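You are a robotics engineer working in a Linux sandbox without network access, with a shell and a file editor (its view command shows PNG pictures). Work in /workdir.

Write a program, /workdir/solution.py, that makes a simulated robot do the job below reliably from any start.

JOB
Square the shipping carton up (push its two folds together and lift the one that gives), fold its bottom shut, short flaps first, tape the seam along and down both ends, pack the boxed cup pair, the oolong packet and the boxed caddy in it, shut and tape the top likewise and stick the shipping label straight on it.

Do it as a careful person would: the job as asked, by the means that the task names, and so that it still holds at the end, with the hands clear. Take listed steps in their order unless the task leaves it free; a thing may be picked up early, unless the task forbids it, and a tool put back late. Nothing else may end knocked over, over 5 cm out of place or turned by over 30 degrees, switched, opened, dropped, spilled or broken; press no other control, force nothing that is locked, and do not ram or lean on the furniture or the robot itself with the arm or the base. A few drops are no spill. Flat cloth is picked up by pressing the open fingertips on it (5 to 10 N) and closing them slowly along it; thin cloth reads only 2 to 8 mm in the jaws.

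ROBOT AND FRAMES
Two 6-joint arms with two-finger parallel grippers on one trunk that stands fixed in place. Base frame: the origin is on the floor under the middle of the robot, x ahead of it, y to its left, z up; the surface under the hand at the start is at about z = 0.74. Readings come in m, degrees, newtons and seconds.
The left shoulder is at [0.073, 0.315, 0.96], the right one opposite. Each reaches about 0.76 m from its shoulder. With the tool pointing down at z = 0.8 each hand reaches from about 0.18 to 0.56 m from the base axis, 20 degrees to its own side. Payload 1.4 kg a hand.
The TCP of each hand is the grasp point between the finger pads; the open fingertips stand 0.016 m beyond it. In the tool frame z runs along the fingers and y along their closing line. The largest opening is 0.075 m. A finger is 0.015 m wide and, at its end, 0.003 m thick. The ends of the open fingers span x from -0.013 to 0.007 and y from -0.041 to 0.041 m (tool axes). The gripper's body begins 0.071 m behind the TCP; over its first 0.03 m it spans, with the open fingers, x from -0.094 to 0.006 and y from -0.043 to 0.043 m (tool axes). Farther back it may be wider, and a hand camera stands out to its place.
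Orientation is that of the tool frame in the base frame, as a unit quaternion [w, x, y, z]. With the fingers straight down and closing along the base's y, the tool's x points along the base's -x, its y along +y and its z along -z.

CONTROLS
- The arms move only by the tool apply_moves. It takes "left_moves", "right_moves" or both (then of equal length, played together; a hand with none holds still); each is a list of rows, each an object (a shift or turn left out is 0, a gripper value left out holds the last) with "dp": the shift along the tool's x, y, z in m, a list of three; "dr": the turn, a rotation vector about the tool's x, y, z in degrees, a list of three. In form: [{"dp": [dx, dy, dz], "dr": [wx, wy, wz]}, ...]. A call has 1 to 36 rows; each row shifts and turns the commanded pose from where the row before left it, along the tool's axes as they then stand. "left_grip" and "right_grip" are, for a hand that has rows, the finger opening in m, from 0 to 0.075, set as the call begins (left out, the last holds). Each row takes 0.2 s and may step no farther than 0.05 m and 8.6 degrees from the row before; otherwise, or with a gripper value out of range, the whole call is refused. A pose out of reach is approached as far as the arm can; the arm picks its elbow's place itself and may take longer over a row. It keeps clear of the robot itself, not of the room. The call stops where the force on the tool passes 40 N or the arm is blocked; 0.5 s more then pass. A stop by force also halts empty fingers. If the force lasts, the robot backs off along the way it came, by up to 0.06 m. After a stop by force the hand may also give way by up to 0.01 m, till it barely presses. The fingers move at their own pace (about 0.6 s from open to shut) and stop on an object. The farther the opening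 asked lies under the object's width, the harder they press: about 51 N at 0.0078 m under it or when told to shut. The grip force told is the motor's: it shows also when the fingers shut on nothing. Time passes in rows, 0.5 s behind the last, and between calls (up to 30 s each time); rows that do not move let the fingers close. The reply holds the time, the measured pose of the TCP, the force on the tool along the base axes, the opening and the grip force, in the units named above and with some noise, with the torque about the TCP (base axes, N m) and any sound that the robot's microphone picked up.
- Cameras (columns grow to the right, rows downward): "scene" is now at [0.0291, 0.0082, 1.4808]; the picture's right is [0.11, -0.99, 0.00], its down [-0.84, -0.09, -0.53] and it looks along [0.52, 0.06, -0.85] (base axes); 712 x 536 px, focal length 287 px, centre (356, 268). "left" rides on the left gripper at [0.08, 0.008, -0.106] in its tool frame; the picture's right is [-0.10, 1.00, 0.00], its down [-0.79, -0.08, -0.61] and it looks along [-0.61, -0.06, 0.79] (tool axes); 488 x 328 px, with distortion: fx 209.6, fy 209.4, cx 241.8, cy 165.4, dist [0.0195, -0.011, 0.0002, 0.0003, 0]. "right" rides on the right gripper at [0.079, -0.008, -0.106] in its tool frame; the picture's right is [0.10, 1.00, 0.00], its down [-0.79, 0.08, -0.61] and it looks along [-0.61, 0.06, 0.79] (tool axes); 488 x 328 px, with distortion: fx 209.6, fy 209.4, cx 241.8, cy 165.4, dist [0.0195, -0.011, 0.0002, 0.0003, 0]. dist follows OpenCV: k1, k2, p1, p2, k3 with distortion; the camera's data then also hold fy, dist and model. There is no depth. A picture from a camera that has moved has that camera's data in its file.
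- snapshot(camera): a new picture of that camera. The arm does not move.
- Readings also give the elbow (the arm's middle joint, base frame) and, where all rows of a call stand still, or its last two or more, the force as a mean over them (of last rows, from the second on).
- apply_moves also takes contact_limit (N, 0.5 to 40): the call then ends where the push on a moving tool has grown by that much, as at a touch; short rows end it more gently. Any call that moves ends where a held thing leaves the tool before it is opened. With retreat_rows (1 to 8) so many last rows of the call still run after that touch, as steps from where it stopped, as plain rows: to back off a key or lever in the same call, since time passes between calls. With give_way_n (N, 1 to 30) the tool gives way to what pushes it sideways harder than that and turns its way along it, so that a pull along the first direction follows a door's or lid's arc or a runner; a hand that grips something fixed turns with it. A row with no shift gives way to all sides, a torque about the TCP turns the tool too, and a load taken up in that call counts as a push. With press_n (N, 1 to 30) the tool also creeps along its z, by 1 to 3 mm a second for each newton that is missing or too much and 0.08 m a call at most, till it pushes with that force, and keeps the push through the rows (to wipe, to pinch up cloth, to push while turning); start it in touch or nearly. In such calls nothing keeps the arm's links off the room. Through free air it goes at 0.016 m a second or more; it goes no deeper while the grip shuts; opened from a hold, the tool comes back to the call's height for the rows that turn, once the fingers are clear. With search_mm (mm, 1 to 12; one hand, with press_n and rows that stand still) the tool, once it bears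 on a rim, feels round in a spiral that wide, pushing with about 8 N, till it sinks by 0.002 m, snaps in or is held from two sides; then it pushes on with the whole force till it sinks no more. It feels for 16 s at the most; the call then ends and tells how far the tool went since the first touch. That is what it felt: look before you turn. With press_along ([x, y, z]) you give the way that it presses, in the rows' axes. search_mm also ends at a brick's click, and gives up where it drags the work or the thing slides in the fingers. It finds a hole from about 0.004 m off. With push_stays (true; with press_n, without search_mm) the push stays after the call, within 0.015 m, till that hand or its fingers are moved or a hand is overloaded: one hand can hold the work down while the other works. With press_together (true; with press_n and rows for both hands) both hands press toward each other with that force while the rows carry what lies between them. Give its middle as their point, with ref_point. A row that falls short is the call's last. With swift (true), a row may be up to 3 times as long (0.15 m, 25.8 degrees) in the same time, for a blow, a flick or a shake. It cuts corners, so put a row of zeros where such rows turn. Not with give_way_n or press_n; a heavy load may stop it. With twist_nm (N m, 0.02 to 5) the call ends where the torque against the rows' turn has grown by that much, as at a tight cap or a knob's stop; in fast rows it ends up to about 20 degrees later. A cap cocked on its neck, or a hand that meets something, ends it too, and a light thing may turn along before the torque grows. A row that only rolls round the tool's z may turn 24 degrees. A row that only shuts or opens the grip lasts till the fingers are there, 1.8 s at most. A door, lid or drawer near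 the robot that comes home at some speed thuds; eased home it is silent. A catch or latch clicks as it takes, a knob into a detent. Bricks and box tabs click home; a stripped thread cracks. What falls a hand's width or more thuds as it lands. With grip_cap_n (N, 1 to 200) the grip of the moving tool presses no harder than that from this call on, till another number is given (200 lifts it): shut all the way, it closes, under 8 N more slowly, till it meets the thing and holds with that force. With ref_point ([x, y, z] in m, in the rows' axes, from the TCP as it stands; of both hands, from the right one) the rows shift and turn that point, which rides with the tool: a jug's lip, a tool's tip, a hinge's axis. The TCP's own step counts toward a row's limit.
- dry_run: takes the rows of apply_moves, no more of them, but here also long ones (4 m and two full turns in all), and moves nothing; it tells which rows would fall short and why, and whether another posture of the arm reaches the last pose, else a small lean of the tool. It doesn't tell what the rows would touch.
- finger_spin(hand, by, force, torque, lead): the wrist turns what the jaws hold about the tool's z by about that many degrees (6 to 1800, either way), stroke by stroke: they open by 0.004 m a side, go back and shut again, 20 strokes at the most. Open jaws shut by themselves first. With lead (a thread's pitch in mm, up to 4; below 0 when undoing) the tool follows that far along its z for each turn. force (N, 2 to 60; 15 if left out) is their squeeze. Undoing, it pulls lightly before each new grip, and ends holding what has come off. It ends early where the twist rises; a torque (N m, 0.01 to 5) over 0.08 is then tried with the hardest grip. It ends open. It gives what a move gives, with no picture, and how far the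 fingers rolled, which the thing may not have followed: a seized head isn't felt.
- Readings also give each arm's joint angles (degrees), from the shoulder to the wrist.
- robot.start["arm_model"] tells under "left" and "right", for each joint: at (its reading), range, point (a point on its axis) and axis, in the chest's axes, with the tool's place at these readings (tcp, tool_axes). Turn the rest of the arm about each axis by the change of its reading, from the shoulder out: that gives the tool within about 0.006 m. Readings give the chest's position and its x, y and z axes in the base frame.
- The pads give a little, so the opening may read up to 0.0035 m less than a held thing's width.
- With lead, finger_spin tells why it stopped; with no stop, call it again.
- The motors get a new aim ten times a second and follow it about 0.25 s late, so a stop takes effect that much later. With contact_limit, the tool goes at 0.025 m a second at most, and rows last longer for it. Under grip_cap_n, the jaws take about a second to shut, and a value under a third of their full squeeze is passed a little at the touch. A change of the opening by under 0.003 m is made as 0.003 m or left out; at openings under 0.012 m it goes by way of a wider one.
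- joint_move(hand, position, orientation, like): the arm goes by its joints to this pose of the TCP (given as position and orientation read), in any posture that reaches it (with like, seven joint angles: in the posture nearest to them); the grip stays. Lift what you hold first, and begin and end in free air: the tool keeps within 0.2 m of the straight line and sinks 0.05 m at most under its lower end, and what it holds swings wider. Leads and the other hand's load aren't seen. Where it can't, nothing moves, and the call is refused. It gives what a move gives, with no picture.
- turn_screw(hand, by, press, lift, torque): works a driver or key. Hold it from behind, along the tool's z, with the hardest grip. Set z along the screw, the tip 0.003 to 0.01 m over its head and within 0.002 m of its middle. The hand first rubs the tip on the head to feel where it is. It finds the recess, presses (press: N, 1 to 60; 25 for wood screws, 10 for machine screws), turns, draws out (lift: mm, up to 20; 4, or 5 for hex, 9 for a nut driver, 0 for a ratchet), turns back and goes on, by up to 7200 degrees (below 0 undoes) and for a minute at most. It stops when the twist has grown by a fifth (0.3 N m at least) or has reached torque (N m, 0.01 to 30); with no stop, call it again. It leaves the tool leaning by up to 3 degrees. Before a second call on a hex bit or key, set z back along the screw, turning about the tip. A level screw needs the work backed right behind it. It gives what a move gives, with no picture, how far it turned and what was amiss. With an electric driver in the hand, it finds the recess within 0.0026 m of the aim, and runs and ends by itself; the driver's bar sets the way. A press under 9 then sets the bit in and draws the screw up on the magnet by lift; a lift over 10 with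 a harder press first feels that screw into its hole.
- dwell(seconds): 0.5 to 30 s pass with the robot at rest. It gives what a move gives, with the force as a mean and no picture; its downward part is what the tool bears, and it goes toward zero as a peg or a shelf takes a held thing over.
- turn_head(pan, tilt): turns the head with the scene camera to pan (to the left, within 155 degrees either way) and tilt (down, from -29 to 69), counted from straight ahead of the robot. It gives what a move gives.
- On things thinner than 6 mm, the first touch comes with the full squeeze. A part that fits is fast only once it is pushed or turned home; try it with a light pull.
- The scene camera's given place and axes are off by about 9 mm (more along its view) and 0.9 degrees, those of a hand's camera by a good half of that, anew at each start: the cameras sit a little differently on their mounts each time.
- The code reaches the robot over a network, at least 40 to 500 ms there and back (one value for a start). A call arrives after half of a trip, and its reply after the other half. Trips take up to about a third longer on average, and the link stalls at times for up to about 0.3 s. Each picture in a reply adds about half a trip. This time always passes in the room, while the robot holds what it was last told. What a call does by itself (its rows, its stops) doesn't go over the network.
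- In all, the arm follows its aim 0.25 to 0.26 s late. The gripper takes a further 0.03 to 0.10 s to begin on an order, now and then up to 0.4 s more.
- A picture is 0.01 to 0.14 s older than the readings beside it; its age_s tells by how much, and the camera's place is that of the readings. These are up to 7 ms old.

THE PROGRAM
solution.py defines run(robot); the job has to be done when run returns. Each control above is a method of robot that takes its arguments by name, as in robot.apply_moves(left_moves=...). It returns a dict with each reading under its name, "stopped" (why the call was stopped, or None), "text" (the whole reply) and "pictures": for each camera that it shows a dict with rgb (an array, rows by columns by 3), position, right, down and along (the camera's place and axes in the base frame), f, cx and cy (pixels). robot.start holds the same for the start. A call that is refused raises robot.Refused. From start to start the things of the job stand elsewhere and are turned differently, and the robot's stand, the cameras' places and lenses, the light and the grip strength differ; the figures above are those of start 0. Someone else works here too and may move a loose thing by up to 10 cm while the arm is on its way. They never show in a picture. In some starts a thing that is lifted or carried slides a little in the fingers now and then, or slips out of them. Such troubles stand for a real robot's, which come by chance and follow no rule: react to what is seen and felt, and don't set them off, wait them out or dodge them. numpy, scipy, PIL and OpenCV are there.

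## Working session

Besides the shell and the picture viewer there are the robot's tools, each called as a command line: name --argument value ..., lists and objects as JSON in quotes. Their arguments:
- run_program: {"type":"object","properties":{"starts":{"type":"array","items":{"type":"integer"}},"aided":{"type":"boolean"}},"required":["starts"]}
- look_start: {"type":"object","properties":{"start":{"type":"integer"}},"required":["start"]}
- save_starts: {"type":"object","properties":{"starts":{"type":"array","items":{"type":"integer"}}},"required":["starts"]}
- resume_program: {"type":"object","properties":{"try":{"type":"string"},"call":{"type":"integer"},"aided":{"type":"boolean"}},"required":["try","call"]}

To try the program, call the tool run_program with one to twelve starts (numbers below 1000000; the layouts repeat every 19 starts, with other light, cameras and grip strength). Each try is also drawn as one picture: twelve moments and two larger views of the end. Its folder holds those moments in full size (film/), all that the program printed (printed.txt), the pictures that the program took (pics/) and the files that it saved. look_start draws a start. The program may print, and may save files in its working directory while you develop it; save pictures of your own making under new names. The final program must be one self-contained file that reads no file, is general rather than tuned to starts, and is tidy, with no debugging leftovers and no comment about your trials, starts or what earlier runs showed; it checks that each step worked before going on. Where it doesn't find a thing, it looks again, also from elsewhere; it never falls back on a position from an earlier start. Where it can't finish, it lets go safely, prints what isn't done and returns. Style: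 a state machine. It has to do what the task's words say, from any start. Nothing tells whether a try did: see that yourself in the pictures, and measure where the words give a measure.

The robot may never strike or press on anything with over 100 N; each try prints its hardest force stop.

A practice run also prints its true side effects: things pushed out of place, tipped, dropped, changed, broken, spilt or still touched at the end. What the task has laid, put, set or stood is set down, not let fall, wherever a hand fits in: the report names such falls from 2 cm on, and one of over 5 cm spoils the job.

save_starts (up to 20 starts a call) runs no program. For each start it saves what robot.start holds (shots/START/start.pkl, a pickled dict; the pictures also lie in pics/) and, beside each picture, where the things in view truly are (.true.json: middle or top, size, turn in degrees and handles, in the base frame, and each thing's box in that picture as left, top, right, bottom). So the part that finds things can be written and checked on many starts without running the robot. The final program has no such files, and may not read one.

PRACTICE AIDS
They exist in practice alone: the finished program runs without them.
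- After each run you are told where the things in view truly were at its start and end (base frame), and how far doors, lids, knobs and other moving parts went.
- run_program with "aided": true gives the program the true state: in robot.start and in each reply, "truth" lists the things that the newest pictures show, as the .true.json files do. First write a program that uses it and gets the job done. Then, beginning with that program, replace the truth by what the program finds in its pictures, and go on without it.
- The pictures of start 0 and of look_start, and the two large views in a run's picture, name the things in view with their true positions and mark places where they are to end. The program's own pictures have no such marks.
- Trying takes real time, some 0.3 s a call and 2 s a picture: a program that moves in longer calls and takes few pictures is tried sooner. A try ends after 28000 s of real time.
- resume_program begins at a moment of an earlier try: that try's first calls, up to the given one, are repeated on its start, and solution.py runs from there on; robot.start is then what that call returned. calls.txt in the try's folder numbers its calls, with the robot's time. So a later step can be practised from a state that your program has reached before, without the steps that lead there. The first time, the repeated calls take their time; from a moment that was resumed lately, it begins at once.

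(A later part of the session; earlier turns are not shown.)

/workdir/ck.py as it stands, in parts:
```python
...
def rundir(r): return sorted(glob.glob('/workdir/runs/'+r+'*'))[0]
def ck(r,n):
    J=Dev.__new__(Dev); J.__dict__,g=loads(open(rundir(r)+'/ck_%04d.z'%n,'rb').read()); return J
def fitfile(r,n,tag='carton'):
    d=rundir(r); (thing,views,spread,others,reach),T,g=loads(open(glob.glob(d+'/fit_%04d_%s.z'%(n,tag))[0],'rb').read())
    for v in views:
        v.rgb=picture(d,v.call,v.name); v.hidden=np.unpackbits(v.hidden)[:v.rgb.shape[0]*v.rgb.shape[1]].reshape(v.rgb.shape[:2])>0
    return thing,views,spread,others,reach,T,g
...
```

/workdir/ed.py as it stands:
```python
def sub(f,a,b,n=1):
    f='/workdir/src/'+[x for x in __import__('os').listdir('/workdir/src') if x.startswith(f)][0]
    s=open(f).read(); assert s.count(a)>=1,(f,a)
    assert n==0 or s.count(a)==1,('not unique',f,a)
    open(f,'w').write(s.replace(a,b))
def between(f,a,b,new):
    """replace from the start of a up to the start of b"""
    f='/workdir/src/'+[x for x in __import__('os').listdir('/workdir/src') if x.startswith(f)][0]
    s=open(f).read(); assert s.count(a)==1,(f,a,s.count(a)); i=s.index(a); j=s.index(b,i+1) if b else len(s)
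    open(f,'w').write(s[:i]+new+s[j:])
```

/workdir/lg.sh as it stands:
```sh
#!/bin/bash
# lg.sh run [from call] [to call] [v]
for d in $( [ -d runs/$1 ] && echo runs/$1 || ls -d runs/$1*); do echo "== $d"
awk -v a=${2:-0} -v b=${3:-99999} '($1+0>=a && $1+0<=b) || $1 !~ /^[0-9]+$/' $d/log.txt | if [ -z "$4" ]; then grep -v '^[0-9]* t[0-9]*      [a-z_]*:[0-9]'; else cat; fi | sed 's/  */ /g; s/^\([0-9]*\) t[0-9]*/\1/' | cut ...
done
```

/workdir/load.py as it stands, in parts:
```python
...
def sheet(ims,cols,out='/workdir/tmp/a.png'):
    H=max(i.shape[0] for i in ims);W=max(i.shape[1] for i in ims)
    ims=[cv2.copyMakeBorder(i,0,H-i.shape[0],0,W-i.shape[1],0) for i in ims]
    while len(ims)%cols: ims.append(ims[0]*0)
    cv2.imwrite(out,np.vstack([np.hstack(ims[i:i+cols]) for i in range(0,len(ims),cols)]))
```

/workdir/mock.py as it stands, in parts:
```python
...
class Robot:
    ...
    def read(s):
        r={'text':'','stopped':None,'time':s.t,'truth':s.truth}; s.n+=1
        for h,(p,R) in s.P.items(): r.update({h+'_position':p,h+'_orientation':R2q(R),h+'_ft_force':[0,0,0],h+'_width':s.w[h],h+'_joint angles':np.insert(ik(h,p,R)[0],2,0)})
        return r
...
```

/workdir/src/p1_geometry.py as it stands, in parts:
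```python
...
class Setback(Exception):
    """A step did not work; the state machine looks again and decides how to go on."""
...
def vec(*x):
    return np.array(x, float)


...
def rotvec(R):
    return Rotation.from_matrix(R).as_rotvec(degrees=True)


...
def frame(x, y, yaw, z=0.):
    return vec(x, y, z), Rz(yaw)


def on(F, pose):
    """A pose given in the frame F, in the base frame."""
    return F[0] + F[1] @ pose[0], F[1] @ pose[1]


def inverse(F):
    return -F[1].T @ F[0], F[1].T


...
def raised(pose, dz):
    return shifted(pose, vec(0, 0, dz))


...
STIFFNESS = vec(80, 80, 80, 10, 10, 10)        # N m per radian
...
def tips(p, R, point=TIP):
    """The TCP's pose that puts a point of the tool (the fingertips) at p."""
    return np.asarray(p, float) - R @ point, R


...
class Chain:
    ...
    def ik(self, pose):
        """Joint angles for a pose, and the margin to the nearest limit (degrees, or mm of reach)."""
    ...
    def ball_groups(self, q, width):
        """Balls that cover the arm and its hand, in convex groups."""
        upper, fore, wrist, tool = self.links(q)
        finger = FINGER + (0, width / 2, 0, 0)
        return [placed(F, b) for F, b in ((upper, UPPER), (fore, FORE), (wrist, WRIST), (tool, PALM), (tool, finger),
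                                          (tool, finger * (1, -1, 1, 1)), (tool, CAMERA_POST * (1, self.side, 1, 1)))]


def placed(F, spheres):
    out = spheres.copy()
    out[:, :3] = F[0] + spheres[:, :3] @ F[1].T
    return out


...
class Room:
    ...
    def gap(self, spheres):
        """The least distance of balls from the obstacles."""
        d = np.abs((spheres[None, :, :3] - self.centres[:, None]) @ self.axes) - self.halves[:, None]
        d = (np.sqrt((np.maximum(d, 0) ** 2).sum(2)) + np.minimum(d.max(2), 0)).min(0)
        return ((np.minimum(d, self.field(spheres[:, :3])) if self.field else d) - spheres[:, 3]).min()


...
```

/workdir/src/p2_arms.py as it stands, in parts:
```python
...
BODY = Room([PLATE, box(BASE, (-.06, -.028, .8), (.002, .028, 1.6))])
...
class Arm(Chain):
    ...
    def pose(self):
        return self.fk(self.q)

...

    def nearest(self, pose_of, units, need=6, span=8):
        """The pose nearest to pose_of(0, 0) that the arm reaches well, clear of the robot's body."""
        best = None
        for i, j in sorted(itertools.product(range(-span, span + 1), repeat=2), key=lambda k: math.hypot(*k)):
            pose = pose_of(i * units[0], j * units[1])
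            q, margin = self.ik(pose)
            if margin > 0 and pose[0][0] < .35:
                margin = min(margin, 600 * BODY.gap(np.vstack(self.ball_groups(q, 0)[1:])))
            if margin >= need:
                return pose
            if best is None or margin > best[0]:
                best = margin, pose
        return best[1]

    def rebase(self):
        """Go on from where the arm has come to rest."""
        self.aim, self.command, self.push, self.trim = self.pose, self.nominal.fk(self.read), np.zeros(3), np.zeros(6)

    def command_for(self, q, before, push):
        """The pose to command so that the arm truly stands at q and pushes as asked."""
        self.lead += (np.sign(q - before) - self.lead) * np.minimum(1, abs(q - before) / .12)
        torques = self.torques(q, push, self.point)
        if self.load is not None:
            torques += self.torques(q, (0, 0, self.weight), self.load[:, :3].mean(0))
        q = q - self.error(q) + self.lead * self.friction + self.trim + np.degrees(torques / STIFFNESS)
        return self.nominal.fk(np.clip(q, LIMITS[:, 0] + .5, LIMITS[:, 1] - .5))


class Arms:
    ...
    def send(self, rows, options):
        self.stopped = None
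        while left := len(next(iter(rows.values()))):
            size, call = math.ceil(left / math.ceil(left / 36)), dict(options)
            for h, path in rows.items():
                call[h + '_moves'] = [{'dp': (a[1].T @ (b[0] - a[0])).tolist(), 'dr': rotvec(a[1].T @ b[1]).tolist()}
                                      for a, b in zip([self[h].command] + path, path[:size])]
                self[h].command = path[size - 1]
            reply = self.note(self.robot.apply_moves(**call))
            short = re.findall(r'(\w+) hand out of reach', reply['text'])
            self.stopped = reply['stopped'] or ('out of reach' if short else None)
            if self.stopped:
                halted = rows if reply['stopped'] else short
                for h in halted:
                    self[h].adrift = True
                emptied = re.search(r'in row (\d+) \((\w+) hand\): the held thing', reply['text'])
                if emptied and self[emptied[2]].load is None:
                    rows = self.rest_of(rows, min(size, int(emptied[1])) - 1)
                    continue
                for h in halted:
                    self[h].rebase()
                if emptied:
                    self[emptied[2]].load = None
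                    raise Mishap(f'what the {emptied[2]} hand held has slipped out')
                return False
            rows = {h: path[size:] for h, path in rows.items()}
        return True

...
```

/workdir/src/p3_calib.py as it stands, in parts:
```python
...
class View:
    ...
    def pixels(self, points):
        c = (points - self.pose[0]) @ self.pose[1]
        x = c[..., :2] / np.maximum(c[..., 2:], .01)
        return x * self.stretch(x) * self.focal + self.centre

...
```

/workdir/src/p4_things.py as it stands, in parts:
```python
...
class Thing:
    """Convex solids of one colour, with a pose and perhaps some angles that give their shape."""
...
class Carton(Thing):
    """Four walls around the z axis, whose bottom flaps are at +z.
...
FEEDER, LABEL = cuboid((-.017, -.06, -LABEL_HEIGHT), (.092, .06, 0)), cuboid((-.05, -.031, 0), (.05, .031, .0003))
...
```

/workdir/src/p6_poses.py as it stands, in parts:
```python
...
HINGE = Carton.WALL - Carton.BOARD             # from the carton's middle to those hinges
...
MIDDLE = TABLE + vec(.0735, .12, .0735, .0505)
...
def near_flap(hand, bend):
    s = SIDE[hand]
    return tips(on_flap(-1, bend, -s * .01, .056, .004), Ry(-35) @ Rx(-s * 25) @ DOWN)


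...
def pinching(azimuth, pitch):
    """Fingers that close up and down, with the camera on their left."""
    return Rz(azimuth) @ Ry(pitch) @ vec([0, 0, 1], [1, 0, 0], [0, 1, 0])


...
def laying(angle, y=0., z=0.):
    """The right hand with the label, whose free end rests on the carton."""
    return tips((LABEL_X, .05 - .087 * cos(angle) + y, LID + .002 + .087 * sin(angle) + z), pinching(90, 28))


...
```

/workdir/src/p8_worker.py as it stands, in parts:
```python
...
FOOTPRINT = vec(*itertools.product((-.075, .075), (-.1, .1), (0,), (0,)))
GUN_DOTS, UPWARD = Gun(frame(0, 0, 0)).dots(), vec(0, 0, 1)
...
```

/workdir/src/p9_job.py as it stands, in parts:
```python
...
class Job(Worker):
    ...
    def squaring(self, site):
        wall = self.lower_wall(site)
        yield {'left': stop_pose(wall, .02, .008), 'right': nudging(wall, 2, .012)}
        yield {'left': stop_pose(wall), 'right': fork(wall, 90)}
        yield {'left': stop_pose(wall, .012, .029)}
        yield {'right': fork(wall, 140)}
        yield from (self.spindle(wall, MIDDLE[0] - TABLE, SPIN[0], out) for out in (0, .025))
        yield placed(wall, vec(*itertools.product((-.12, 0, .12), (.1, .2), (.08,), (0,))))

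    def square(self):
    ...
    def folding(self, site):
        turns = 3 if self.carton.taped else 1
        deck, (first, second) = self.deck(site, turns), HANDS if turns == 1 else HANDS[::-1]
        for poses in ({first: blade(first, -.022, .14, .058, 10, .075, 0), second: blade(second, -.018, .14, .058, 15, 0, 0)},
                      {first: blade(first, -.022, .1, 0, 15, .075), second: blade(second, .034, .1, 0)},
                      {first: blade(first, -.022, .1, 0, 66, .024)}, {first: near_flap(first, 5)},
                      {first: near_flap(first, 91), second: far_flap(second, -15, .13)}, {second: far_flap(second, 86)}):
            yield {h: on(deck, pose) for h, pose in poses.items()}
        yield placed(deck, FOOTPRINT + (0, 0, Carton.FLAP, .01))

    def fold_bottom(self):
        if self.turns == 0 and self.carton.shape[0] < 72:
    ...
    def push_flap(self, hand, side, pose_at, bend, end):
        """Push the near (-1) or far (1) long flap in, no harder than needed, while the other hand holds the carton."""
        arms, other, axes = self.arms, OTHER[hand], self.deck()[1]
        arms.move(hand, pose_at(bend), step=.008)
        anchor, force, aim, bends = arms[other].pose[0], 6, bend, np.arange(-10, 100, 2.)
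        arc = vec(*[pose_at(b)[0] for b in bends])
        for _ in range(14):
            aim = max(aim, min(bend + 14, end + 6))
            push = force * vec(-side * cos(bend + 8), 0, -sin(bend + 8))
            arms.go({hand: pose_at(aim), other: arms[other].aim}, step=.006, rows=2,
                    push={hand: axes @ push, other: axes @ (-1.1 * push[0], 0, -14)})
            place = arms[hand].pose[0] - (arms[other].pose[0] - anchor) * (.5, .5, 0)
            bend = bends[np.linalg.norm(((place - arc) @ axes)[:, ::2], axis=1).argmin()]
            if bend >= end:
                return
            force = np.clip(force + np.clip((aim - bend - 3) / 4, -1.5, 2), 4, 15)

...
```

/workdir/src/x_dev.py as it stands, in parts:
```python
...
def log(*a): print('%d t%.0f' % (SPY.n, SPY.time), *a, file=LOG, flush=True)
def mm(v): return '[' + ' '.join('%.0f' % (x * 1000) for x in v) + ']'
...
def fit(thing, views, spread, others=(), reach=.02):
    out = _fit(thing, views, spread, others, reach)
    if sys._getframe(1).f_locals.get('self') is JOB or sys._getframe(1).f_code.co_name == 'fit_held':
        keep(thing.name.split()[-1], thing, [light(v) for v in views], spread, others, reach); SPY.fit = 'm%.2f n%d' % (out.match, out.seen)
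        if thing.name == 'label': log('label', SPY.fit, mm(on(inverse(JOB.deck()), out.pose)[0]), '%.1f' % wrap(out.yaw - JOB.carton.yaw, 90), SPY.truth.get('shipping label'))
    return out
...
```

```bash
cd /workdir && for d in runs/078*; do echo $d $(grep -h "label feeder at" $d/log.txt | head -1 | sed 's/  */ /g' | cut -d' ' -f5-) '||' $(grep -h " label m" $d/log.txt | cut -d' ' -f4-9); done; sed -n 1,400p src/p4* | sed -n 1,390p
```

```text
runs/078_start19 at [629 -316 815] 3 | err [-34 -1 38] yaw 1 tilt 0 m0.80 || m1.00 n152 [-37 1 5] 1.6
runs/078_start20 at [668 -377 815] 1 m0.68 || m0.99 n165 [-37 1 5] -0.6
runs/078_start22 at [580 -196 815] -3 | err [-36 4 38] yaw 1 tilt 0 m0.66 ||
runs/078_start23 at [734 -331 815] 0 | err [-31 -0 38] yaw -0 tilt 0 m0.78 || m1.00 n124 [-40 -2 5] -0.3
runs/078_start24 at [675 -284 815] 0 m0.80 || m1.00 n157 [-35 2 5] 0.6
runs/078_start28 at [613 -430 815] -1 m0.65 || m0.80 n157 [-38 1 5] -1.2
runs/078_start29 at [672 -345 815] -1 | err [-35 3 38] yaw 0 tilt 0 m0.77 || m1.00 n145 [-34 1 5] -0.4
runs/078_start30 at [564 -339 815] 2 | err [-35 2 38] yaw -1 tilt 0 m0.65 || m0.99 n152 [-26 2 5] -4.3
runs/078_start31 at [515 -437 815] -0 | err [-34 2 38] yaw 0 tilt 0 m0.63 ||
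runs/078_start32 at [542 -271 815] 1 | err [-34 -0 38] yaw 1 tilt 0 m0.68 ||
runs/078_start33 at [561 -239 815] 2 | err [-35 -2 38] yaw 0 tilt 0 m0.64 ||
runs/078_start34 at [623 -228 815] 1 | err [-36 0 38] yaw -0 tilt 0 m0.66 ||

# ---------------------------------------------------------------- things and how they are found

# hue, its tolerance, and the saturations at which a pixel begins to count and counts fully
TINTS = {'card': (55, 30, .06, .24), 'tape': (58, 14, .4, .52), 'gun': (42, 26, .36, .54), 'red': (24, 18, .3, .5),
         'blue': (-110, 35, .12, .32), 'green': (160, 55, .06, .22), 'yellow': (78, 12, .2, .48)}
BLEED = .001                                   # a colour ends so far inside a thing's outline


def ramp(x, low, high):
    return np.clip((x - low) / (high - low), 0, 1)


def tinted(view, tint):
    """How much each pixel of a view has a colour, from 0 to 1."""
    if tint not in view.tints:
        r, g, b = colour = (view.rgb / view.white).transpose(2, 0, 1)
        value, warmth = colour.max(0), (r + g) / 2 - b
        saturation = np.hypot(r - g, warmth) / (value + .05)
        if tint in TINTS:
            hue, tolerance, low, high = TINTS[tint]
            off = abs(wrap(np.degrees(np.arctan2(warmth, r - g)) - hue))
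            image = ramp(off, tolerance + 4, tolerance - 4) * ramp(saturation, low, high)
        else:
            image = (ramp(value, .72, .45) * ramp(saturation, .4, .3) if tint == 'dark' else
                     ramp(value, .5, .85) * ramp(saturation, .2, .1))
        view.tints[tint] = image.astype(np.float32)
    return view.tints[tint]


OCTANTS = np.array(list(itertools.product((False, True), repeat=3)))


def cuboid(low, high):
    return np.where(OCTANTS, high, low)


def drum(x, y, radius, low, high):
    return vec(*[(x + radius * cos(a), y + radius * sin(a), z) for a in range(0, 360, 20) for z in (low, high)])


class Thing:
    """Convex solids of one colour, with a pose and perhaps some angles that give their shape."""

    def __init__(self, name, tint, pose, parts=(), shape=()):
        self.name, self.tint, self.pose, self.fixed_parts, self.shape = name, tint, pose, parts, vec(*shape)

    def parts(self):
        return self.fixed_parts

    def solids(self):
        return [self.pose[0] + part @ self.pose[1].T for part in self.parts()]

    def boxes(self):
        return [box(self.pose, part.min(0), part.max(0)) for part in self.parts()]

    def dots(self):
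        """Points spread over it, as balls of no size in its own frame."""
        grids = [middle + vec(*itertools.product(*[np.linspace(-h, h, 1 + math.ceil(h / .02)) if h > .003 else (0,)
                                                   for h in half])) @ axes.T for middle, axes, half in self.at(BASE).boxes()]
        return np.pad(np.vstack(grids), ((0, 0), (0, 1)))

    def at(self, pose, shape=None):
        other = copy.copy(self)
        other.pose, other.shape = pose, self.shape if shape is None else vec(*shape)
        return other

    def varied(self, x):
        return self.at(nudged(self.pose, x), self.shape + x[6:])

    @property
    def yaw(self):
        return wrap(heading(self.pose[1][:, 1]) - 90)

    def play(self):
        """How far each angle of its shape may be off."""
        return ()

    def variants(self):
        """The shapes that it may have if a step has gone wrong."""
        return [self]

    def on_table(self, shift, turn):
        """The spread (mm and degrees) of a thing that can only slide and turn on the table."""
        up = np.round(abs(self.pose[1][2]))
        return np.r_[shift * (1 - up), turn * up, self.play()]


def outline(view, solids, blocked):
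    """Points on the visible outline: weights of the solids' corners, and outward directions in the picture."""
    points = np.vstack(solids)
    pixels, near = view.pixels(points).astype(np.float32), view.depth(points) < .03
    mixes, normals, first, unit_rows = [], [], 0, np.eye(len(points))
    for solid in solids:
        hull = first + cv2.convexHull(pixels[first:first + len(solid)], returnPoints=False)[:, 0]
        first += len(solid)
        for i, j in zip(hull, np.roll(hull, -1)):
            along = pixels[j] - pixels[i]
            length = np.linalg.norm(along)
            if length > 2 and not near[i] and not near[j]:
                n = int(min(30, 1 + length / 4))
                t = (np.arange(n)[:, None] + .5) / n
                mixes.append((1 - t) * unit_rows[i] + t * unit_rows[j])
                normals += [(along[1] / length, -along[0] / length)] * n
    if not mixes:
        return np.zeros((0, len(points))), np.zeros((0, 2))
    mixes, normals = np.vstack(mixes), np.array(normals)
    at = view.pixels(mixes @ points)
    keep = ((at > 4) & (at < vec(*blocked.shape[::-1]) - 5)).all(1)
    keep &= view.sample((view.cover(solids) | blocked).astype(np.float32), at + 3 * normals) < .1
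    keep &= view.sample(blocked.astype(np.float32), at - 3 * normals) < .1
    return mixes[keep], normals[keep]


def edges(view, tint, at, normals, reach, blocked):
    """How far along each normal the colour ends (pixels), and whether it does."""
    n = int(np.clip(reach.max(), 2, 40))
    offsets = np.arange(-n - 4, n + 5)
    lines = at[:, None] + offsets[:, None] * normals[:, None]
    level, gone = view.sample(tinted(view, tint), lines), view.sample(blocked.astype(np.float32), lines)
    fall = ndimage.correlate1d(level, vec(.2, .4, .4, 0, -.4, -.4, -.2))
    fall[ndimage.maximum_filter1d(gone, 7) > .1] = 0
    worth = (fall * (1 - .4 * (offsets / np.maximum(reach, 2)[:, None]) ** 2))[:, 4:-4]
    rows, k = np.arange(len(at)), worth.argmax(1) + 4
    a, b, c = fall[rows, k - 1], fall[rows, k], fall[rows, k + 1]
    return offsets[k] + np.clip((a - c) / np.minimum(2 * (a - 2 * b + c), -1e-6), -.7, .7), worth.max(1) > .3


def fit(thing, views, spread, others=(), reach=.02):
    """Move a thing, within a spread, so that its outline meets the edges of its colour in the views.

    The result tells in .seen how many points of its outline are in view, and in .match what share of them fit.
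    """
    free = np.flatnonzero(spread)
    basis, x = np.diag(spread)[free], np.zeros(len(free))
    hidden = [view.hidden | view.cover([s for other in others for s in other.solids()]) for view in views]
    for limit in np.geomspace(reach, .004, 7):
        now = thing.varied(x @ basis)
        solids = now.solids()
        points = np.vstack(solids)
        slopes = np.array([np.vstack(thing.varied((x + d) @ basis).solids()) - points for d in .01 * np.eye(len(x))])
        J, r, seen, met = [np.zeros((0, len(x)))], [np.zeros(0)], 0, 0
        for view, blocked in zip(views, hidden):
            mixes, normals = outline(view, solids, blocked)
            if len(mixes) < 6:
                continue
            places = mixes @ points
            at, scale = view.pixels(places), view.focal[0] / view.depth(places)
            off, found = edges(view, thing.tint, at - BLEED * scale[:, None] * normals, normals, limit * scale, blocked)
            noise = (.5 + .001 * scale) * math.sqrt(1 + len(at) / 25)
            J.append((((view.pixels(places + mixes @ slopes) - at) * normals).sum(2).T / .01 / noise[:, None])[found])
            r.append(np.c_[off / noise, np.maximum(1, .4 * limit * scale) / noise][found].ravel())
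            seen, met = seen + len(at), met + (found & (abs(off) < 1 + .002 * scale)).sum()
        J, (r, bound), step = np.vstack(J), np.concatenate(r).reshape(-1, 2).T, np.zeros(len(x))
        for _ in range(4):
            weighted = J.T / (1 + ((r - J @ step) / bound) ** 2)
            step = np.linalg.solve(weighted @ J + np.eye(len(x)), weighted @ r - x)
        x += step
    now = thing.varied(x @ basis)
    now.seen, now.match = seen, met / max(seen, 1)
    return now


def fit_held(thing, views, others):
    """Fit a thing, given in the frame of the tool that holds it, which may have slid in the fingers."""
    best = None
    for x, z in ((0, 0), (0, 18), (-16, 0), (16, 0), (0, 32)):
        found = fit(thing.varied(vec(x, 0, z, 0, 0, 0)), views, vec(5, 2, 5, 2, 5, 2), others, .012)
        if found.match > .9 and found.seen >= 20:
            return found
        best = best or found
    return best


def overlap(thing, view, others=()):
    """What share of a thing's visible pixels have its colour, and what share of it is visible."""
    whole = view.cover(thing.solids())
    visible = whole & ~view.hidden & ~view.cover([s for other in others for s in other.solids()])
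    return tinted(view, thing.tint)[visible].sum() / max(visible.sum(), 1), visible.sum() / max(whole.sum(), 1)


CELL, MAP_CORNER, MAP_SIZE = .005, vec(-.2, -1), (240, 400)
GRID = np.dstack(np.indices(MAP_SIZE)) * CELL + MAP_CORNER


def top_view(view, image, height=TABLE):
    """A picture as a map of the level plane at some height."""
    return view.sample(image.astype(np.float32), view.pixels(np.dstack([GRID, np.full(MAP_SIZE, height)])))


def patches(view, tint, height, least, others=()):
    """Patches of a colour within reach, as rectangles at a height: (middle, length, width, heading of the length)."""
    mask = (tinted(view, tint) > .5) & ~view.hidden & ~view.cover([s for other in others for s in other.solids()])
    labels, _ = ndimage.label(ndimage.binary_opening(ndimage.binary_fill_holes(ndimage.binary_closing(mask)), np.ones((3, 3))))
    for k, window in enumerate(ndimage.find_objects(labels), 1):
        pixels = np.argwhere(labels[window] == k)[:, ::-1] + (window[1].start, window[0].start)
        points = view.at_height(pixels, height)
        if len(pixels) * (view.depth(points).mean() / view.focal[0]) ** 2 > least:
            middle, (a, b), angle = cv2.minAreaRect(points[:, :2].astype(np.float32))
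            if math.hypot(*middle) < 1:
                yield vec(*middle, height), max(a, b), min(a, b), angle if a > b else angle + 90


class Carton(Thing):
    """Four walls around the z axis, whose bottom flaps are at +z.

    Its shape: the angle between the walls, then how far each flap is bent in, at the bottom and at the top,
    in the order left, right (short ones), +x, -x (long ones).
    """
    U, V, WALL, FLAP, BOARD = .1, .07, .048, .072, .0035

    def __init__(self, pose):
        super().__init__('carton', 'card', pose, shape=[2] + [0] * 8)
        self.taped = 0                         # how many of its two seams are taped

    def play(self):
        return vec(1 if self.taped else 6, *[6 * (self.taped <= end) for end in (0, 1) for _ in range(4)]) * (not self.flat)

    def varied(self, x):
        """As it is squared up, the middle of a lying carton rises."""
        other = super().varied(x)
        other.pose = raised(other.pose, round(abs(self.pose[1][2, 0])) * self.V * (sin(other.shape[0]) - sin(self.shape[0])))
        return other

    def variants(self):
        if abs(self.pose[1][2, 2]) < .5:
            angles = () if self.taped else (2, 22, 36, 50, 68, 88)
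            return [self.varied(np.r_[np.zeros(6), angle - self.shape[0], np.zeros(8)]) for angle in angles] or [self]
        end = int(self.pose[1][2, 2] < 0)
        folds = ((0, 0, 0, 0), (45, 45, 0, 0), (45, 45, 0, 45), (45, 45, 45, 0), (88, 88, 52, 52), (90, 90, 90, 90))
        return [self.folded(end, *bends) for bends in folds] if self.taped <= end else [self]

    def folded(self, end, *bends):
        """The carton with the flaps of its bottom (0) or top (1) bent so."""
        return self.at(self.pose, np.r_[self.shape[:1 + 4 * end], bends, self.shape[5 + 4 * end:]])

    def panels(self):
        """The frames of the walls and then the flaps (x outward, y along the hinge, z from it), and their half widths."""
        side = vec(sin(self.shape[0]), -cos(self.shape[0]), 0)
        walls = []
        for middle, along, half in (((0, self.U, 0), -side, self.V), ((0, -self.U, 0), side, self.V),
                                    (self.V * side, (0, 1, 0), self.U), (-self.V * side, (0, -1, 0), self.U)):
            R = Rz(heading(along) - 90)
            walls.append(((middle + R[:, 0] * self.BOARD / 2, R), half))
        return walls + [(on(F, (vec(0, 0, end * (self.WALL - self.BOARD * (half == self.V))), Rx(90 - 90 * end) @ Ry(-bend))),
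                         half - .0015) for end, bends in zip((1, -1), self.shape[1:].reshape(2, 4))
                        for (F, half), bend in zip(walls, bends)]

    def extents(self):
        t = self.BOARD / 2
        return [(F, (-t, -half, -self.WALL * (k < 4)), (t, half, self.WALL if k < 4 else self.FLAP))
                for k, (F, half) in enumerate(self.panels())]

    def parts(self):
        plates = [F[0] + cuboid(low, high) @ F[1].T for F, low, high in self.extents()]
        return [np.vstack(plates[:4])] + plates[4:]

    def boxes(self):
        return [box(on(self.pose, F), low, high) for F, low, high in self.extents()]

    def near_side(self, view):
        """The walls and flaps that stand between a camera and the inside."""
        eye = on(inverse(self.pose), view.pose)[0]
        return Thing(self.name, self.tint, self.pose, [F[0] + cuboid(low, high) @ F[1].T for F, low, high in self.extents()
                                                       if (eye - F[0]) @ F[1][:, 0] > 0])

    @property
    def flat(self):
        return self.shape[0] < 25

    @property
    def limp(self):
        """Whether it is an open tube, which shears under the lightest push."""
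        return not self.flat and self.shape[1:3].max() < 45


def find_carton(view, others):
    guesses = [Carton((middle, Rz(wrap(angle + 90, 180)) @ Ry(-90)))
               for middle, _, _, angle in patches(view, 'card', TABLE + .006, .04, others)]
    return best_of(guesses, view, others)


def best_of(guesses, view, others, need=.55):
    """The guess that fits a view best, or None."""
    found = [fit(guess, [view], guess.on_table(20, 15), others) for guess in guesses]
    scores = [thing.match * (thing.seen > 12) * min(1, overlap(thing, view, others)[0] / .6) for thing in found]
    return found[np.argmax(scores)] if max(scores, default=0) > need else None


GOODS = {'boxed cup pair': ('blue', (.104, .054, .038)), 'oolong packet': ('green', (.088, .05, .034)),
         'boxed caddy': ('yellow', (.054, .054, .04))}


def find_good(name, view, others, floor=TABLE):
    tint, size = GOODS[name]
    size = vec(*size)
    guesses = [Thing(name, tint, frame(*middle[:2], angle + turn, floor + size[2] / 2), [cuboid(-size / 2, size / 2)])
               for middle, length, _, angle in patches(view, tint, floor + size[2] / 2, .3 * size[0] * size[1], others)
               if length < 2 * size[0] + .02 for turn in (0, -30, 30)]
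    return best_of(guesses, view, others)


class Gun(Thing):
    """The tape gun.  Its frame is at the roller, with x away from the handle and z along the roller."""
    HEIGHT = .029
    ROLL, HANDLE = drum(-.104, .0595, .053, -.0255, .0255), cuboid((-.294, .023, -.0155), (-.165, .043, .0155))

    def __init__(self, pose):
        super().__init__('tape gun', 'gun', pose, [self.ROLL, self.HANDLE])

    def boxes(self):
        roll = [box(on(self.pose, frame(-.104, .0595, a)), (-.046, -.027, -.026), (.046, .027, .026)) for a in (0, 60, 120)]
        return roll + [super().boxes()[1], box(self.pose, (-.165, -.008, -.029), (.012, .03, .026))]


def find_gun(view, others):
    guesses = []
    for roll, across, _, _ in patches(view, 'red', TABLE + 2 * Gun.HEIGHT, .002, others):
        for handle, length, _, _ in patches(view, 'red', TABLE + .04, .001, others):
            if across < .1 and .06 < length < .16 and .08 < np.linalg.norm(roll - handle) < .18:
                R = Rz(heading(roll - handle) - heading(Gun.ROLL.mean(0) - Gun.HANDLE.mean(0)))
                guesses.append(Gun((vec(*(roll - R @ Gun.ROLL.mean(0))[:2], TABLE + Gun.HEIGHT), R)))
    return best_of(guesses, view, others)


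def tape_marks(views, F, rows):
    """For each visible row across a seam, whether it shows tape: more orange than the card, or else glossy.

    F has its y along the seam and its z out of the face.
    """
    across, marks = vec(-.058, -.052, -.046, -.008, 0, .008, .046, .052, .058), np.full(len(rows), np.nan)
    points = F[0] + vec(*[[(x, y, 0) for x in across] for y in rows]) @ F[1].T
    for view in views:
        if unit(view.pose[0] - F[0]) @ F[1][:, 2] > .2:
            pixels = view.pixels(points)
            r, g, _ = np.log(view.sample((view.rgb / view.white).astype(np.float32), pixels) + .01).transpose(2, 0, 1)
            orange, bright = (np.median(x[:, 3:6], 1) - np.maximum(np.median(x[:, :3], 1), np.median(x[:, 6:], 1))
                              for x in (r - g, r))
            seen = ((pixels > 2) & (pixels < vec(*view.hidden.shape[::-1]) - 3)).all((1, 2))
            seen &= view.sample(view.hidden.astype(np.float32), pixels).max(1) < .1
            marks[seen] = np.fmax(marks, np.maximum(orange / .06, bright / .12))[seen]
    return marks[~np.isnan(marks)] > 1


# The feeder's frame is at the middle of the label that it offers, with x away from the label's free end.
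LABEL_HEIGHT = .075
FEEDER, LABEL = cuboid((-.017, -.06, -LABEL_HEIGHT), (.092, .06, 0)), cuboid((-.05, -.031, 0), (.05, .031, .0003))


def find_feeder(view, others):
    """Looks for a white label on a dark top."""
    dark = top_view(view, tinted(view, 'dark') * ~view.hidden, TABLE + LABEL_HEIGHT)
    white = top_view(view, tinted(view, 'white') * ~view.hidden, TABLE + LABEL_HEIGHT)
    best = -1, None
    for yaw in range(-60, 61, 10):
        x, y = np.tensordot(Rz(yaw)[:2, :2].T, np.mgrid[-22:23, -22:23] * CELL, 1)
        label = (abs(x) < .045) & (abs(y) < .027)
        top = (x > -.02) & (x < .088) & (abs(y) < .056) & ((x > .055) | (abs(y) > .035))
        score = np.minimum(cv2.filter2D(dark, -1, top / top.sum()), cv2.filter2D(white, -1, label / label.sum()) + .15)
        if score.max() > best[0]:
            place = MAP_CORNER + CELL * vec(*np.unravel_index(score.argmax(), score.shape))
            best = score.max(), frame(*place, yaw, TABLE + LABEL_HEIGHT)
    return best_of([Thing('label feeder', 'dark', best[1], [FEEDER])], view, others, .3) if best[0] > .75 else None


def label_on(feeder):
    return Thing('label', 'white', feeder.pose, [LABEL])


def find_near(variants, view, others):
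    """Looks for a thing that may have been moved along the table, and may have one of several shapes."""
    worth = (2 * tinted(view, variants[0].tint) - 1) * ~view.hidden * ~view.cover([s for other in others for s in other.solids()])
    guesses, shifts = [], np.arange(-.125, .13, .025)
    for variant in variants:
        place, R = variant.pose
        solids = [s - place for s in variant.solids()]
        moves = [(place + (x, y, 0), Rz(turn)) for x in shifts for y in shifts for turn in (-40, -20, 0, 20, 40)]
        moves.sort(key=lambda m: -worth[view.cover([m[0] + s @ m[1].T for s in solids])].sum())
        guesses += [variant.at((p, turn @ R)) for p, turn in moves[:3]]
    return best_of(guesses, view, others, .45)
```

```bash
cd /workdir && cat > tmp/e.py <<'EOF'
from ed import *
sub('p2','''    def nearest(self, pose_of''','''    def leeway(self, q, push=(0, 0, 0)):
        """How far the arm is from the robot's body, at the joint angles that are commanded for a push."""
        return BODY.gap(np.vstack(self.ball_groups(q + np.degrees(self.torques(q, push, self.point) / STIFFNESS), 0)[1:]))

    def nearest(self, pose_of''')
sub('p2','600 * BODY.gap(np.vstack(self.ball_groups(q, 0)[1:])))','600 * self.leeway(q))')
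sub('p2','''        torques = self.torques(q, push, self.point)
''','''        while np.linalg.norm(push) > 4 and self.leeway(q, push) < -.007:
            push = .85 * push
        torques = self.torques(q, push, self.point)
''')
sub('p2','''                for h in halted:
                    self[h].rebase()
''','''                for h in halted:
                    if reply['stopped'] or not self[h].push.any():
                        self[h].rebase()
''')
sub('p9','''        yield placed(deck, FOOTPRINT + (0, 0, Carton.FLAP, .01))
''','''        yield placed(deck, FOOTPRINT + (0, 0, Carton.FLAP, .01))
        yield .6 + self.arms[first].leeway(self.arms[first].ik(on(deck, near_flap(first, 91)))[0], -14 * UPWARD) / .02
''')
sub('p9','''        yield placed(wall, vec(*itertools.product((-.12, 0, .12), (.1, .2), (.08,), (0,))))
''','''        yield placed(wall, vec(*[(x, .11 + z, z + .01, .01) for x in np.linspace(-.12, .12, 7) for z in (0, .045, .09)]))
''')
sub('p9','''            place = arms[hand].pose[0] - (arms[other].pose[0] - anchor) * (.5, .5, 0)
''','''            if np.linalg.norm(arms[other].pose[0] - anchor) > .035:
                raise Setback('the carton has slid from under the hand')
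            place = arms[hand].pose[0] - (arms[other].pose[0] - anchor) * (.5, .5, 0)
''')
EOF
PYTHONPATH=. python3 tmp/e.py; ./lg.sh 078_start30 0 99999 v | grep -n -A32 "READY labelling" | cut -c1-200
```

```text
745:779 READY labelling [375 -35 0] 4 ease 1.3
746-780 peel_label:2458/label r[470 -339 825] e[-3 0 -5] [0 1 -0] F[-0 -1 2] w24
747-781 peel_label:2459/label 
748-782 peel_label:2460/label r[513 -339 825] e[2 -1 3] [-0 -1 -0] F[-2 1 1] w24
749-783 peel_label:2461/label 
750-784 peel_label:2462/label 
751-785 peel_label:2464/label r[501 -335 838] e[-0 4 1] [0 -0 1] F[2 0 -2] w1
752-786 peel_label:2464/label r[478 -337 862] e[1 2 0] [-0 -0 0] F[2 0 -2] w1
753-787 peel_label:2464/label r[419 -340 894] e[1 1 2] [-0 -1 0] F[2 0 -1] w1
754-788 overlap label 0.01 1.00
755-789 stick_label:2473/label r[340 -74 928] e[1 -0 -2] [-1 0 -0] F[-3 -0 -0] w1
756-791 see stick_label:2474/label m0.87 n345 moved [1 -1 0] carton at [376 -36 790] 4 [90 90 83 88 86 89 85 84 87] | err [1 -0 0] yaw -0.3 true [90 ? 90 90 ? 90 90 90 90] tilt 90
757-792 stick_label:2476/label 
758-793 stick_label:2477/label 
759-794 stick_label:2478/label r[340 -89 858] e[-1 1 2] [1 0 0] F[0 0 2] w1
760-795 stick_label:2479/label l[334 2 887] e[-3 1 -2] [0 0 -0] F[-2 3 -0] w30
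761-796 stick_label:2480/label 
762-797 stick_label:2481/label l[336 1 857] e[-1 0 2] [0 0 -0] F[-0 0 3] w30
763-798 stick_label:2482/label l[335 2 856] e[-2 1 2] [0 1 -0] F[-2 2 11] w30
764-799 stick_label:2483/label l[336 2 856] e[-2 0 2] [0 0 -0] F[-2 0 11] w30 r[340 -89 862] e[-1 0 1] [1 0 0] F[0 -0 -1] w14
765-800 stick_label:2484/label l[336 2 856] e[-2 0 2] [0 0 -0] F[-2 2 12] w30 r[341 -108 860] e[-1 1 -0] [0 -0 0] F[-2 1 0] w14
766-801 stick_label:2485/label l[336 2 856] e[-2 0 2] [0 0 -0] F[-2 2 10] w30 r[344 -148 885] e[-0 1 -1] [0 -1 0] F[-0 1 -1] w14
767-802 stick_label:2487/label l[339 -19 865] e[0 -0 -0] [0 0 0] F[-2 3 0] w30
768-803 stick_label:2488/label l[336 -16 855] e[-3 3 2] [1 1 1] F[-0 1 13] w30
769-804 stick_label:2487/label l[341 -44 866] e[0 -0 0] [0 -0 0] F[-1 2 -0] w30
770-805 stick_label:2488/label l[337 -40 856] e[-3 4 2] [2 1 1] F[-1 0 13] w30
771-806 stick_label:2487/label l[345 -70 868] e[3 -1 3] [-0 -0 0] F[-1 2 -0] w30
772-807 stick_label:2488/label l[341 -65 855] e[-1 4 2] [1 1 1] F[-0 0 14] w30
773-808 stick_label:2489/label l[337 -28 909] e[-3 1 -5] [1 1 -0] F[1 -1 -1] w30
774-809 watch:1629/label l[336 25 963] e[-1 1 -2] [1 0 0] F[-0 0 -2] w30 r[356 -129 957] e[-1 1 -1] [-0 1 -0] F[0 -1 -1] w14
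775-812 see label:2445 m0.97 n553 moved [-1 1 0] carton at [375 -35 790] 4 [90 90 83 88 86 89 85 84 87] | err [-0 0 0] yaw 0.2 true [90 90 90 90 ? 90 90 90 90] tilt 90
776-812 label m0.99 n152 [-26 2 5] -4.3 {'name': 'shipping label', 'centre': [0.367, -0.033, 0.84], 'size': [0.062, 0.1, 0.0], 'yaw': -1.0, 'tilt': 0, 'foot_top_z': [0.84, 0.84]}
777-813 tidy:2492 l[198 404 984] e[-2 -0 3] [1 -0 0] F[2 0 1] w30 r[202 -405 983] e[-1 0 2] [-1 -0 0] F[1 -0 1] w14
```

```bash
cd /workdir && cat > tmp/v.py <<'EOF'
exec(open('/workdir/ck.py').read())
ims=[]
for r in ('078_start30','078_start19'):
    d=rundir(r)
    n=[int(l.split()[0]) for l in open(d+'/log.txt') if 'see stick_label' in l][0]
    thing,views,spread,others,reach,T,g=fitfile(r,n)
    print(T.get('shipping label'))
    v=views[0]; c=v.pixels(thing.pose[0][None]+(0,0,.1))[0].astype(int)
    ims.append(cv2.resize(v.rgb[c[1]-82:c[1]+82,c[0]-122:c[0]+122,::-1],None,fx=2,fy=2,interpolation=cv2.INTER_CUBIC)); ims.append(views[1].rgb[:,:,::-1])
sheet(ims,2)
EOF
python3 tmp/v.py
```

```text
{'name': 'shipping label', 'centre': [0.367, -0.026, 0.895], 'size': [0.062, 0.1, 0.0], 'yaw': -1.0, 'tilt': 38, 'foot_top_z': [0.865, 0.926]}
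{'name': 'shipping label', 'centre': [0.362, -0.016, 0.897], 'size': [0.062, 0.1, 0.0], 'yaw': 7.0, 'tilt': 38, 'foot_top_z': [0.867, 0.928]}
```

View /workdir/tmp/a.png

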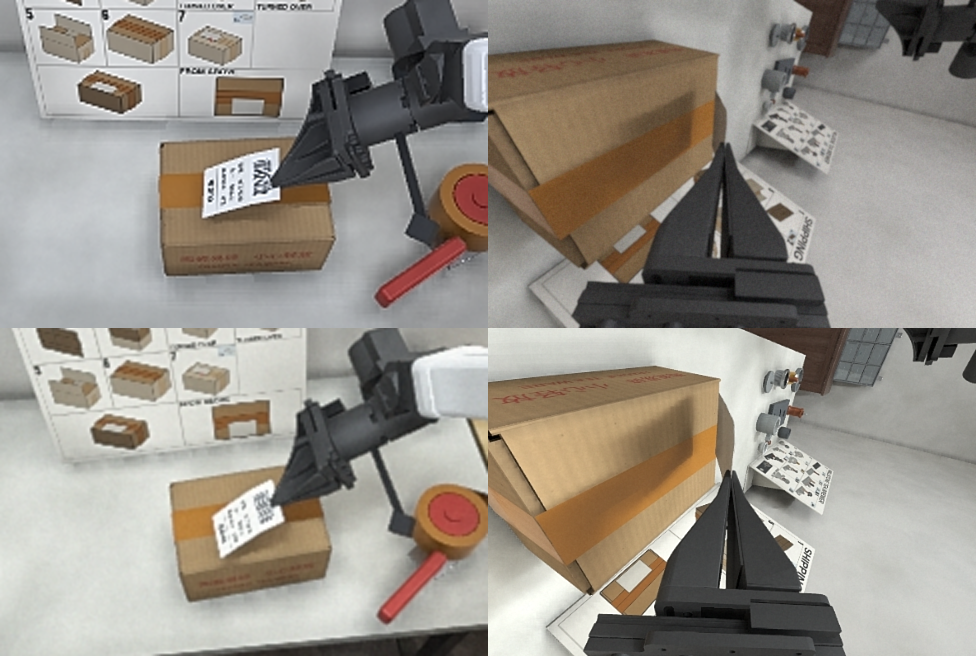

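```bash
cd /workdir && cat > tmp/v.py <<'EOF'
exec(open('/workdir/ck.py').read())
for d in sorted(glob.glob('runs/078*')):
    r=d[5:]
    L=[l for l in open(d+'/log.txt')]
    n=[int(l.split()[0]) for l in L if 'see stick_label' in l]
    if not n: continue
    thing,views,spread,others,reach,T,g=fitfile(r,n[0])
    c=fit(thing,views,spread,others,reach); deck=raised(frame(*c.pose[0][:2],c.yaw),MIDDLE[3]+HINGE)
    exp=Thing('label','white',on(on(deck,laying(35,z=.03)),inverse(tips((-.038,0,0),pinching(0,-10)))),[LABEL])
    f=fit(exp,views[:1],vec(5,6,2,3,3,5),(),.015)
    dd=on(inverse(exp.pose),f.pose)
    print(r,'m%.2f n%d'%(f.match,f.seen),mm(dd[0]),np.round(rotvec(dd[1]),1),'|',[l.split()[5:9] for l in L if ' label m' in l])
EOF
python3 tmp/v.py
```

```text
Traceback (most recent call last):
  File "/workdir/tmp/v.py", line 8, in <module>
    c=fit(thing,views,spread,others,reach); deck=raised(frame(*c.pose[0][:2],c.yaw),MIDDLE[3]+HINGE)
  File "x_dev", line 66, in fit
NameError: name 'JOB' is not defined. Did you mean: 'Job'?
```

```bash
cd /workdir && sed -i 's/^exec(open(.\/workdir\/ck.py.).read())$/&\nfit=_fit/' tmp/v.py && python3 tmp/v.py
```

```text
078_start19 m1.00 n25 [0 5 -0] [-3.1 -0.1  2.2] | [['[-37', '1', '5]', '1.6']]
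078_start20 m1.00 n30 [3 1 1] [-2.7 -0.9 -0.1] | [['[-37', '1', '5]', '-0.6']]
078_start23 m1.00 n29 [-1 4 -0] [-2.7 -0.2  0.1] | [['[-40', '-2', '5]', '-0.3']]
078_start24 m1.00 n30 [2 2 0] [-3.4 -0.9 -0.6] | [['[-35', '2', '5]', '0.6']]
078_start28 m1.00 n30 [-0 -2 0] [-2.8 -0.6 -1.9] | [['[-38', '1', '5]', '-1.2']]
078_start29 m1.00 n26 [-1 -5 1] [-3.  -0.4 -0.1] | [['[-34', '1', '5]', '-0.4']]
078_start30 m1.00 n27 [2 -10 1] [-2.6 -2.  -4.7] | [['[-26', '2', '5]', '-4.3']]
```

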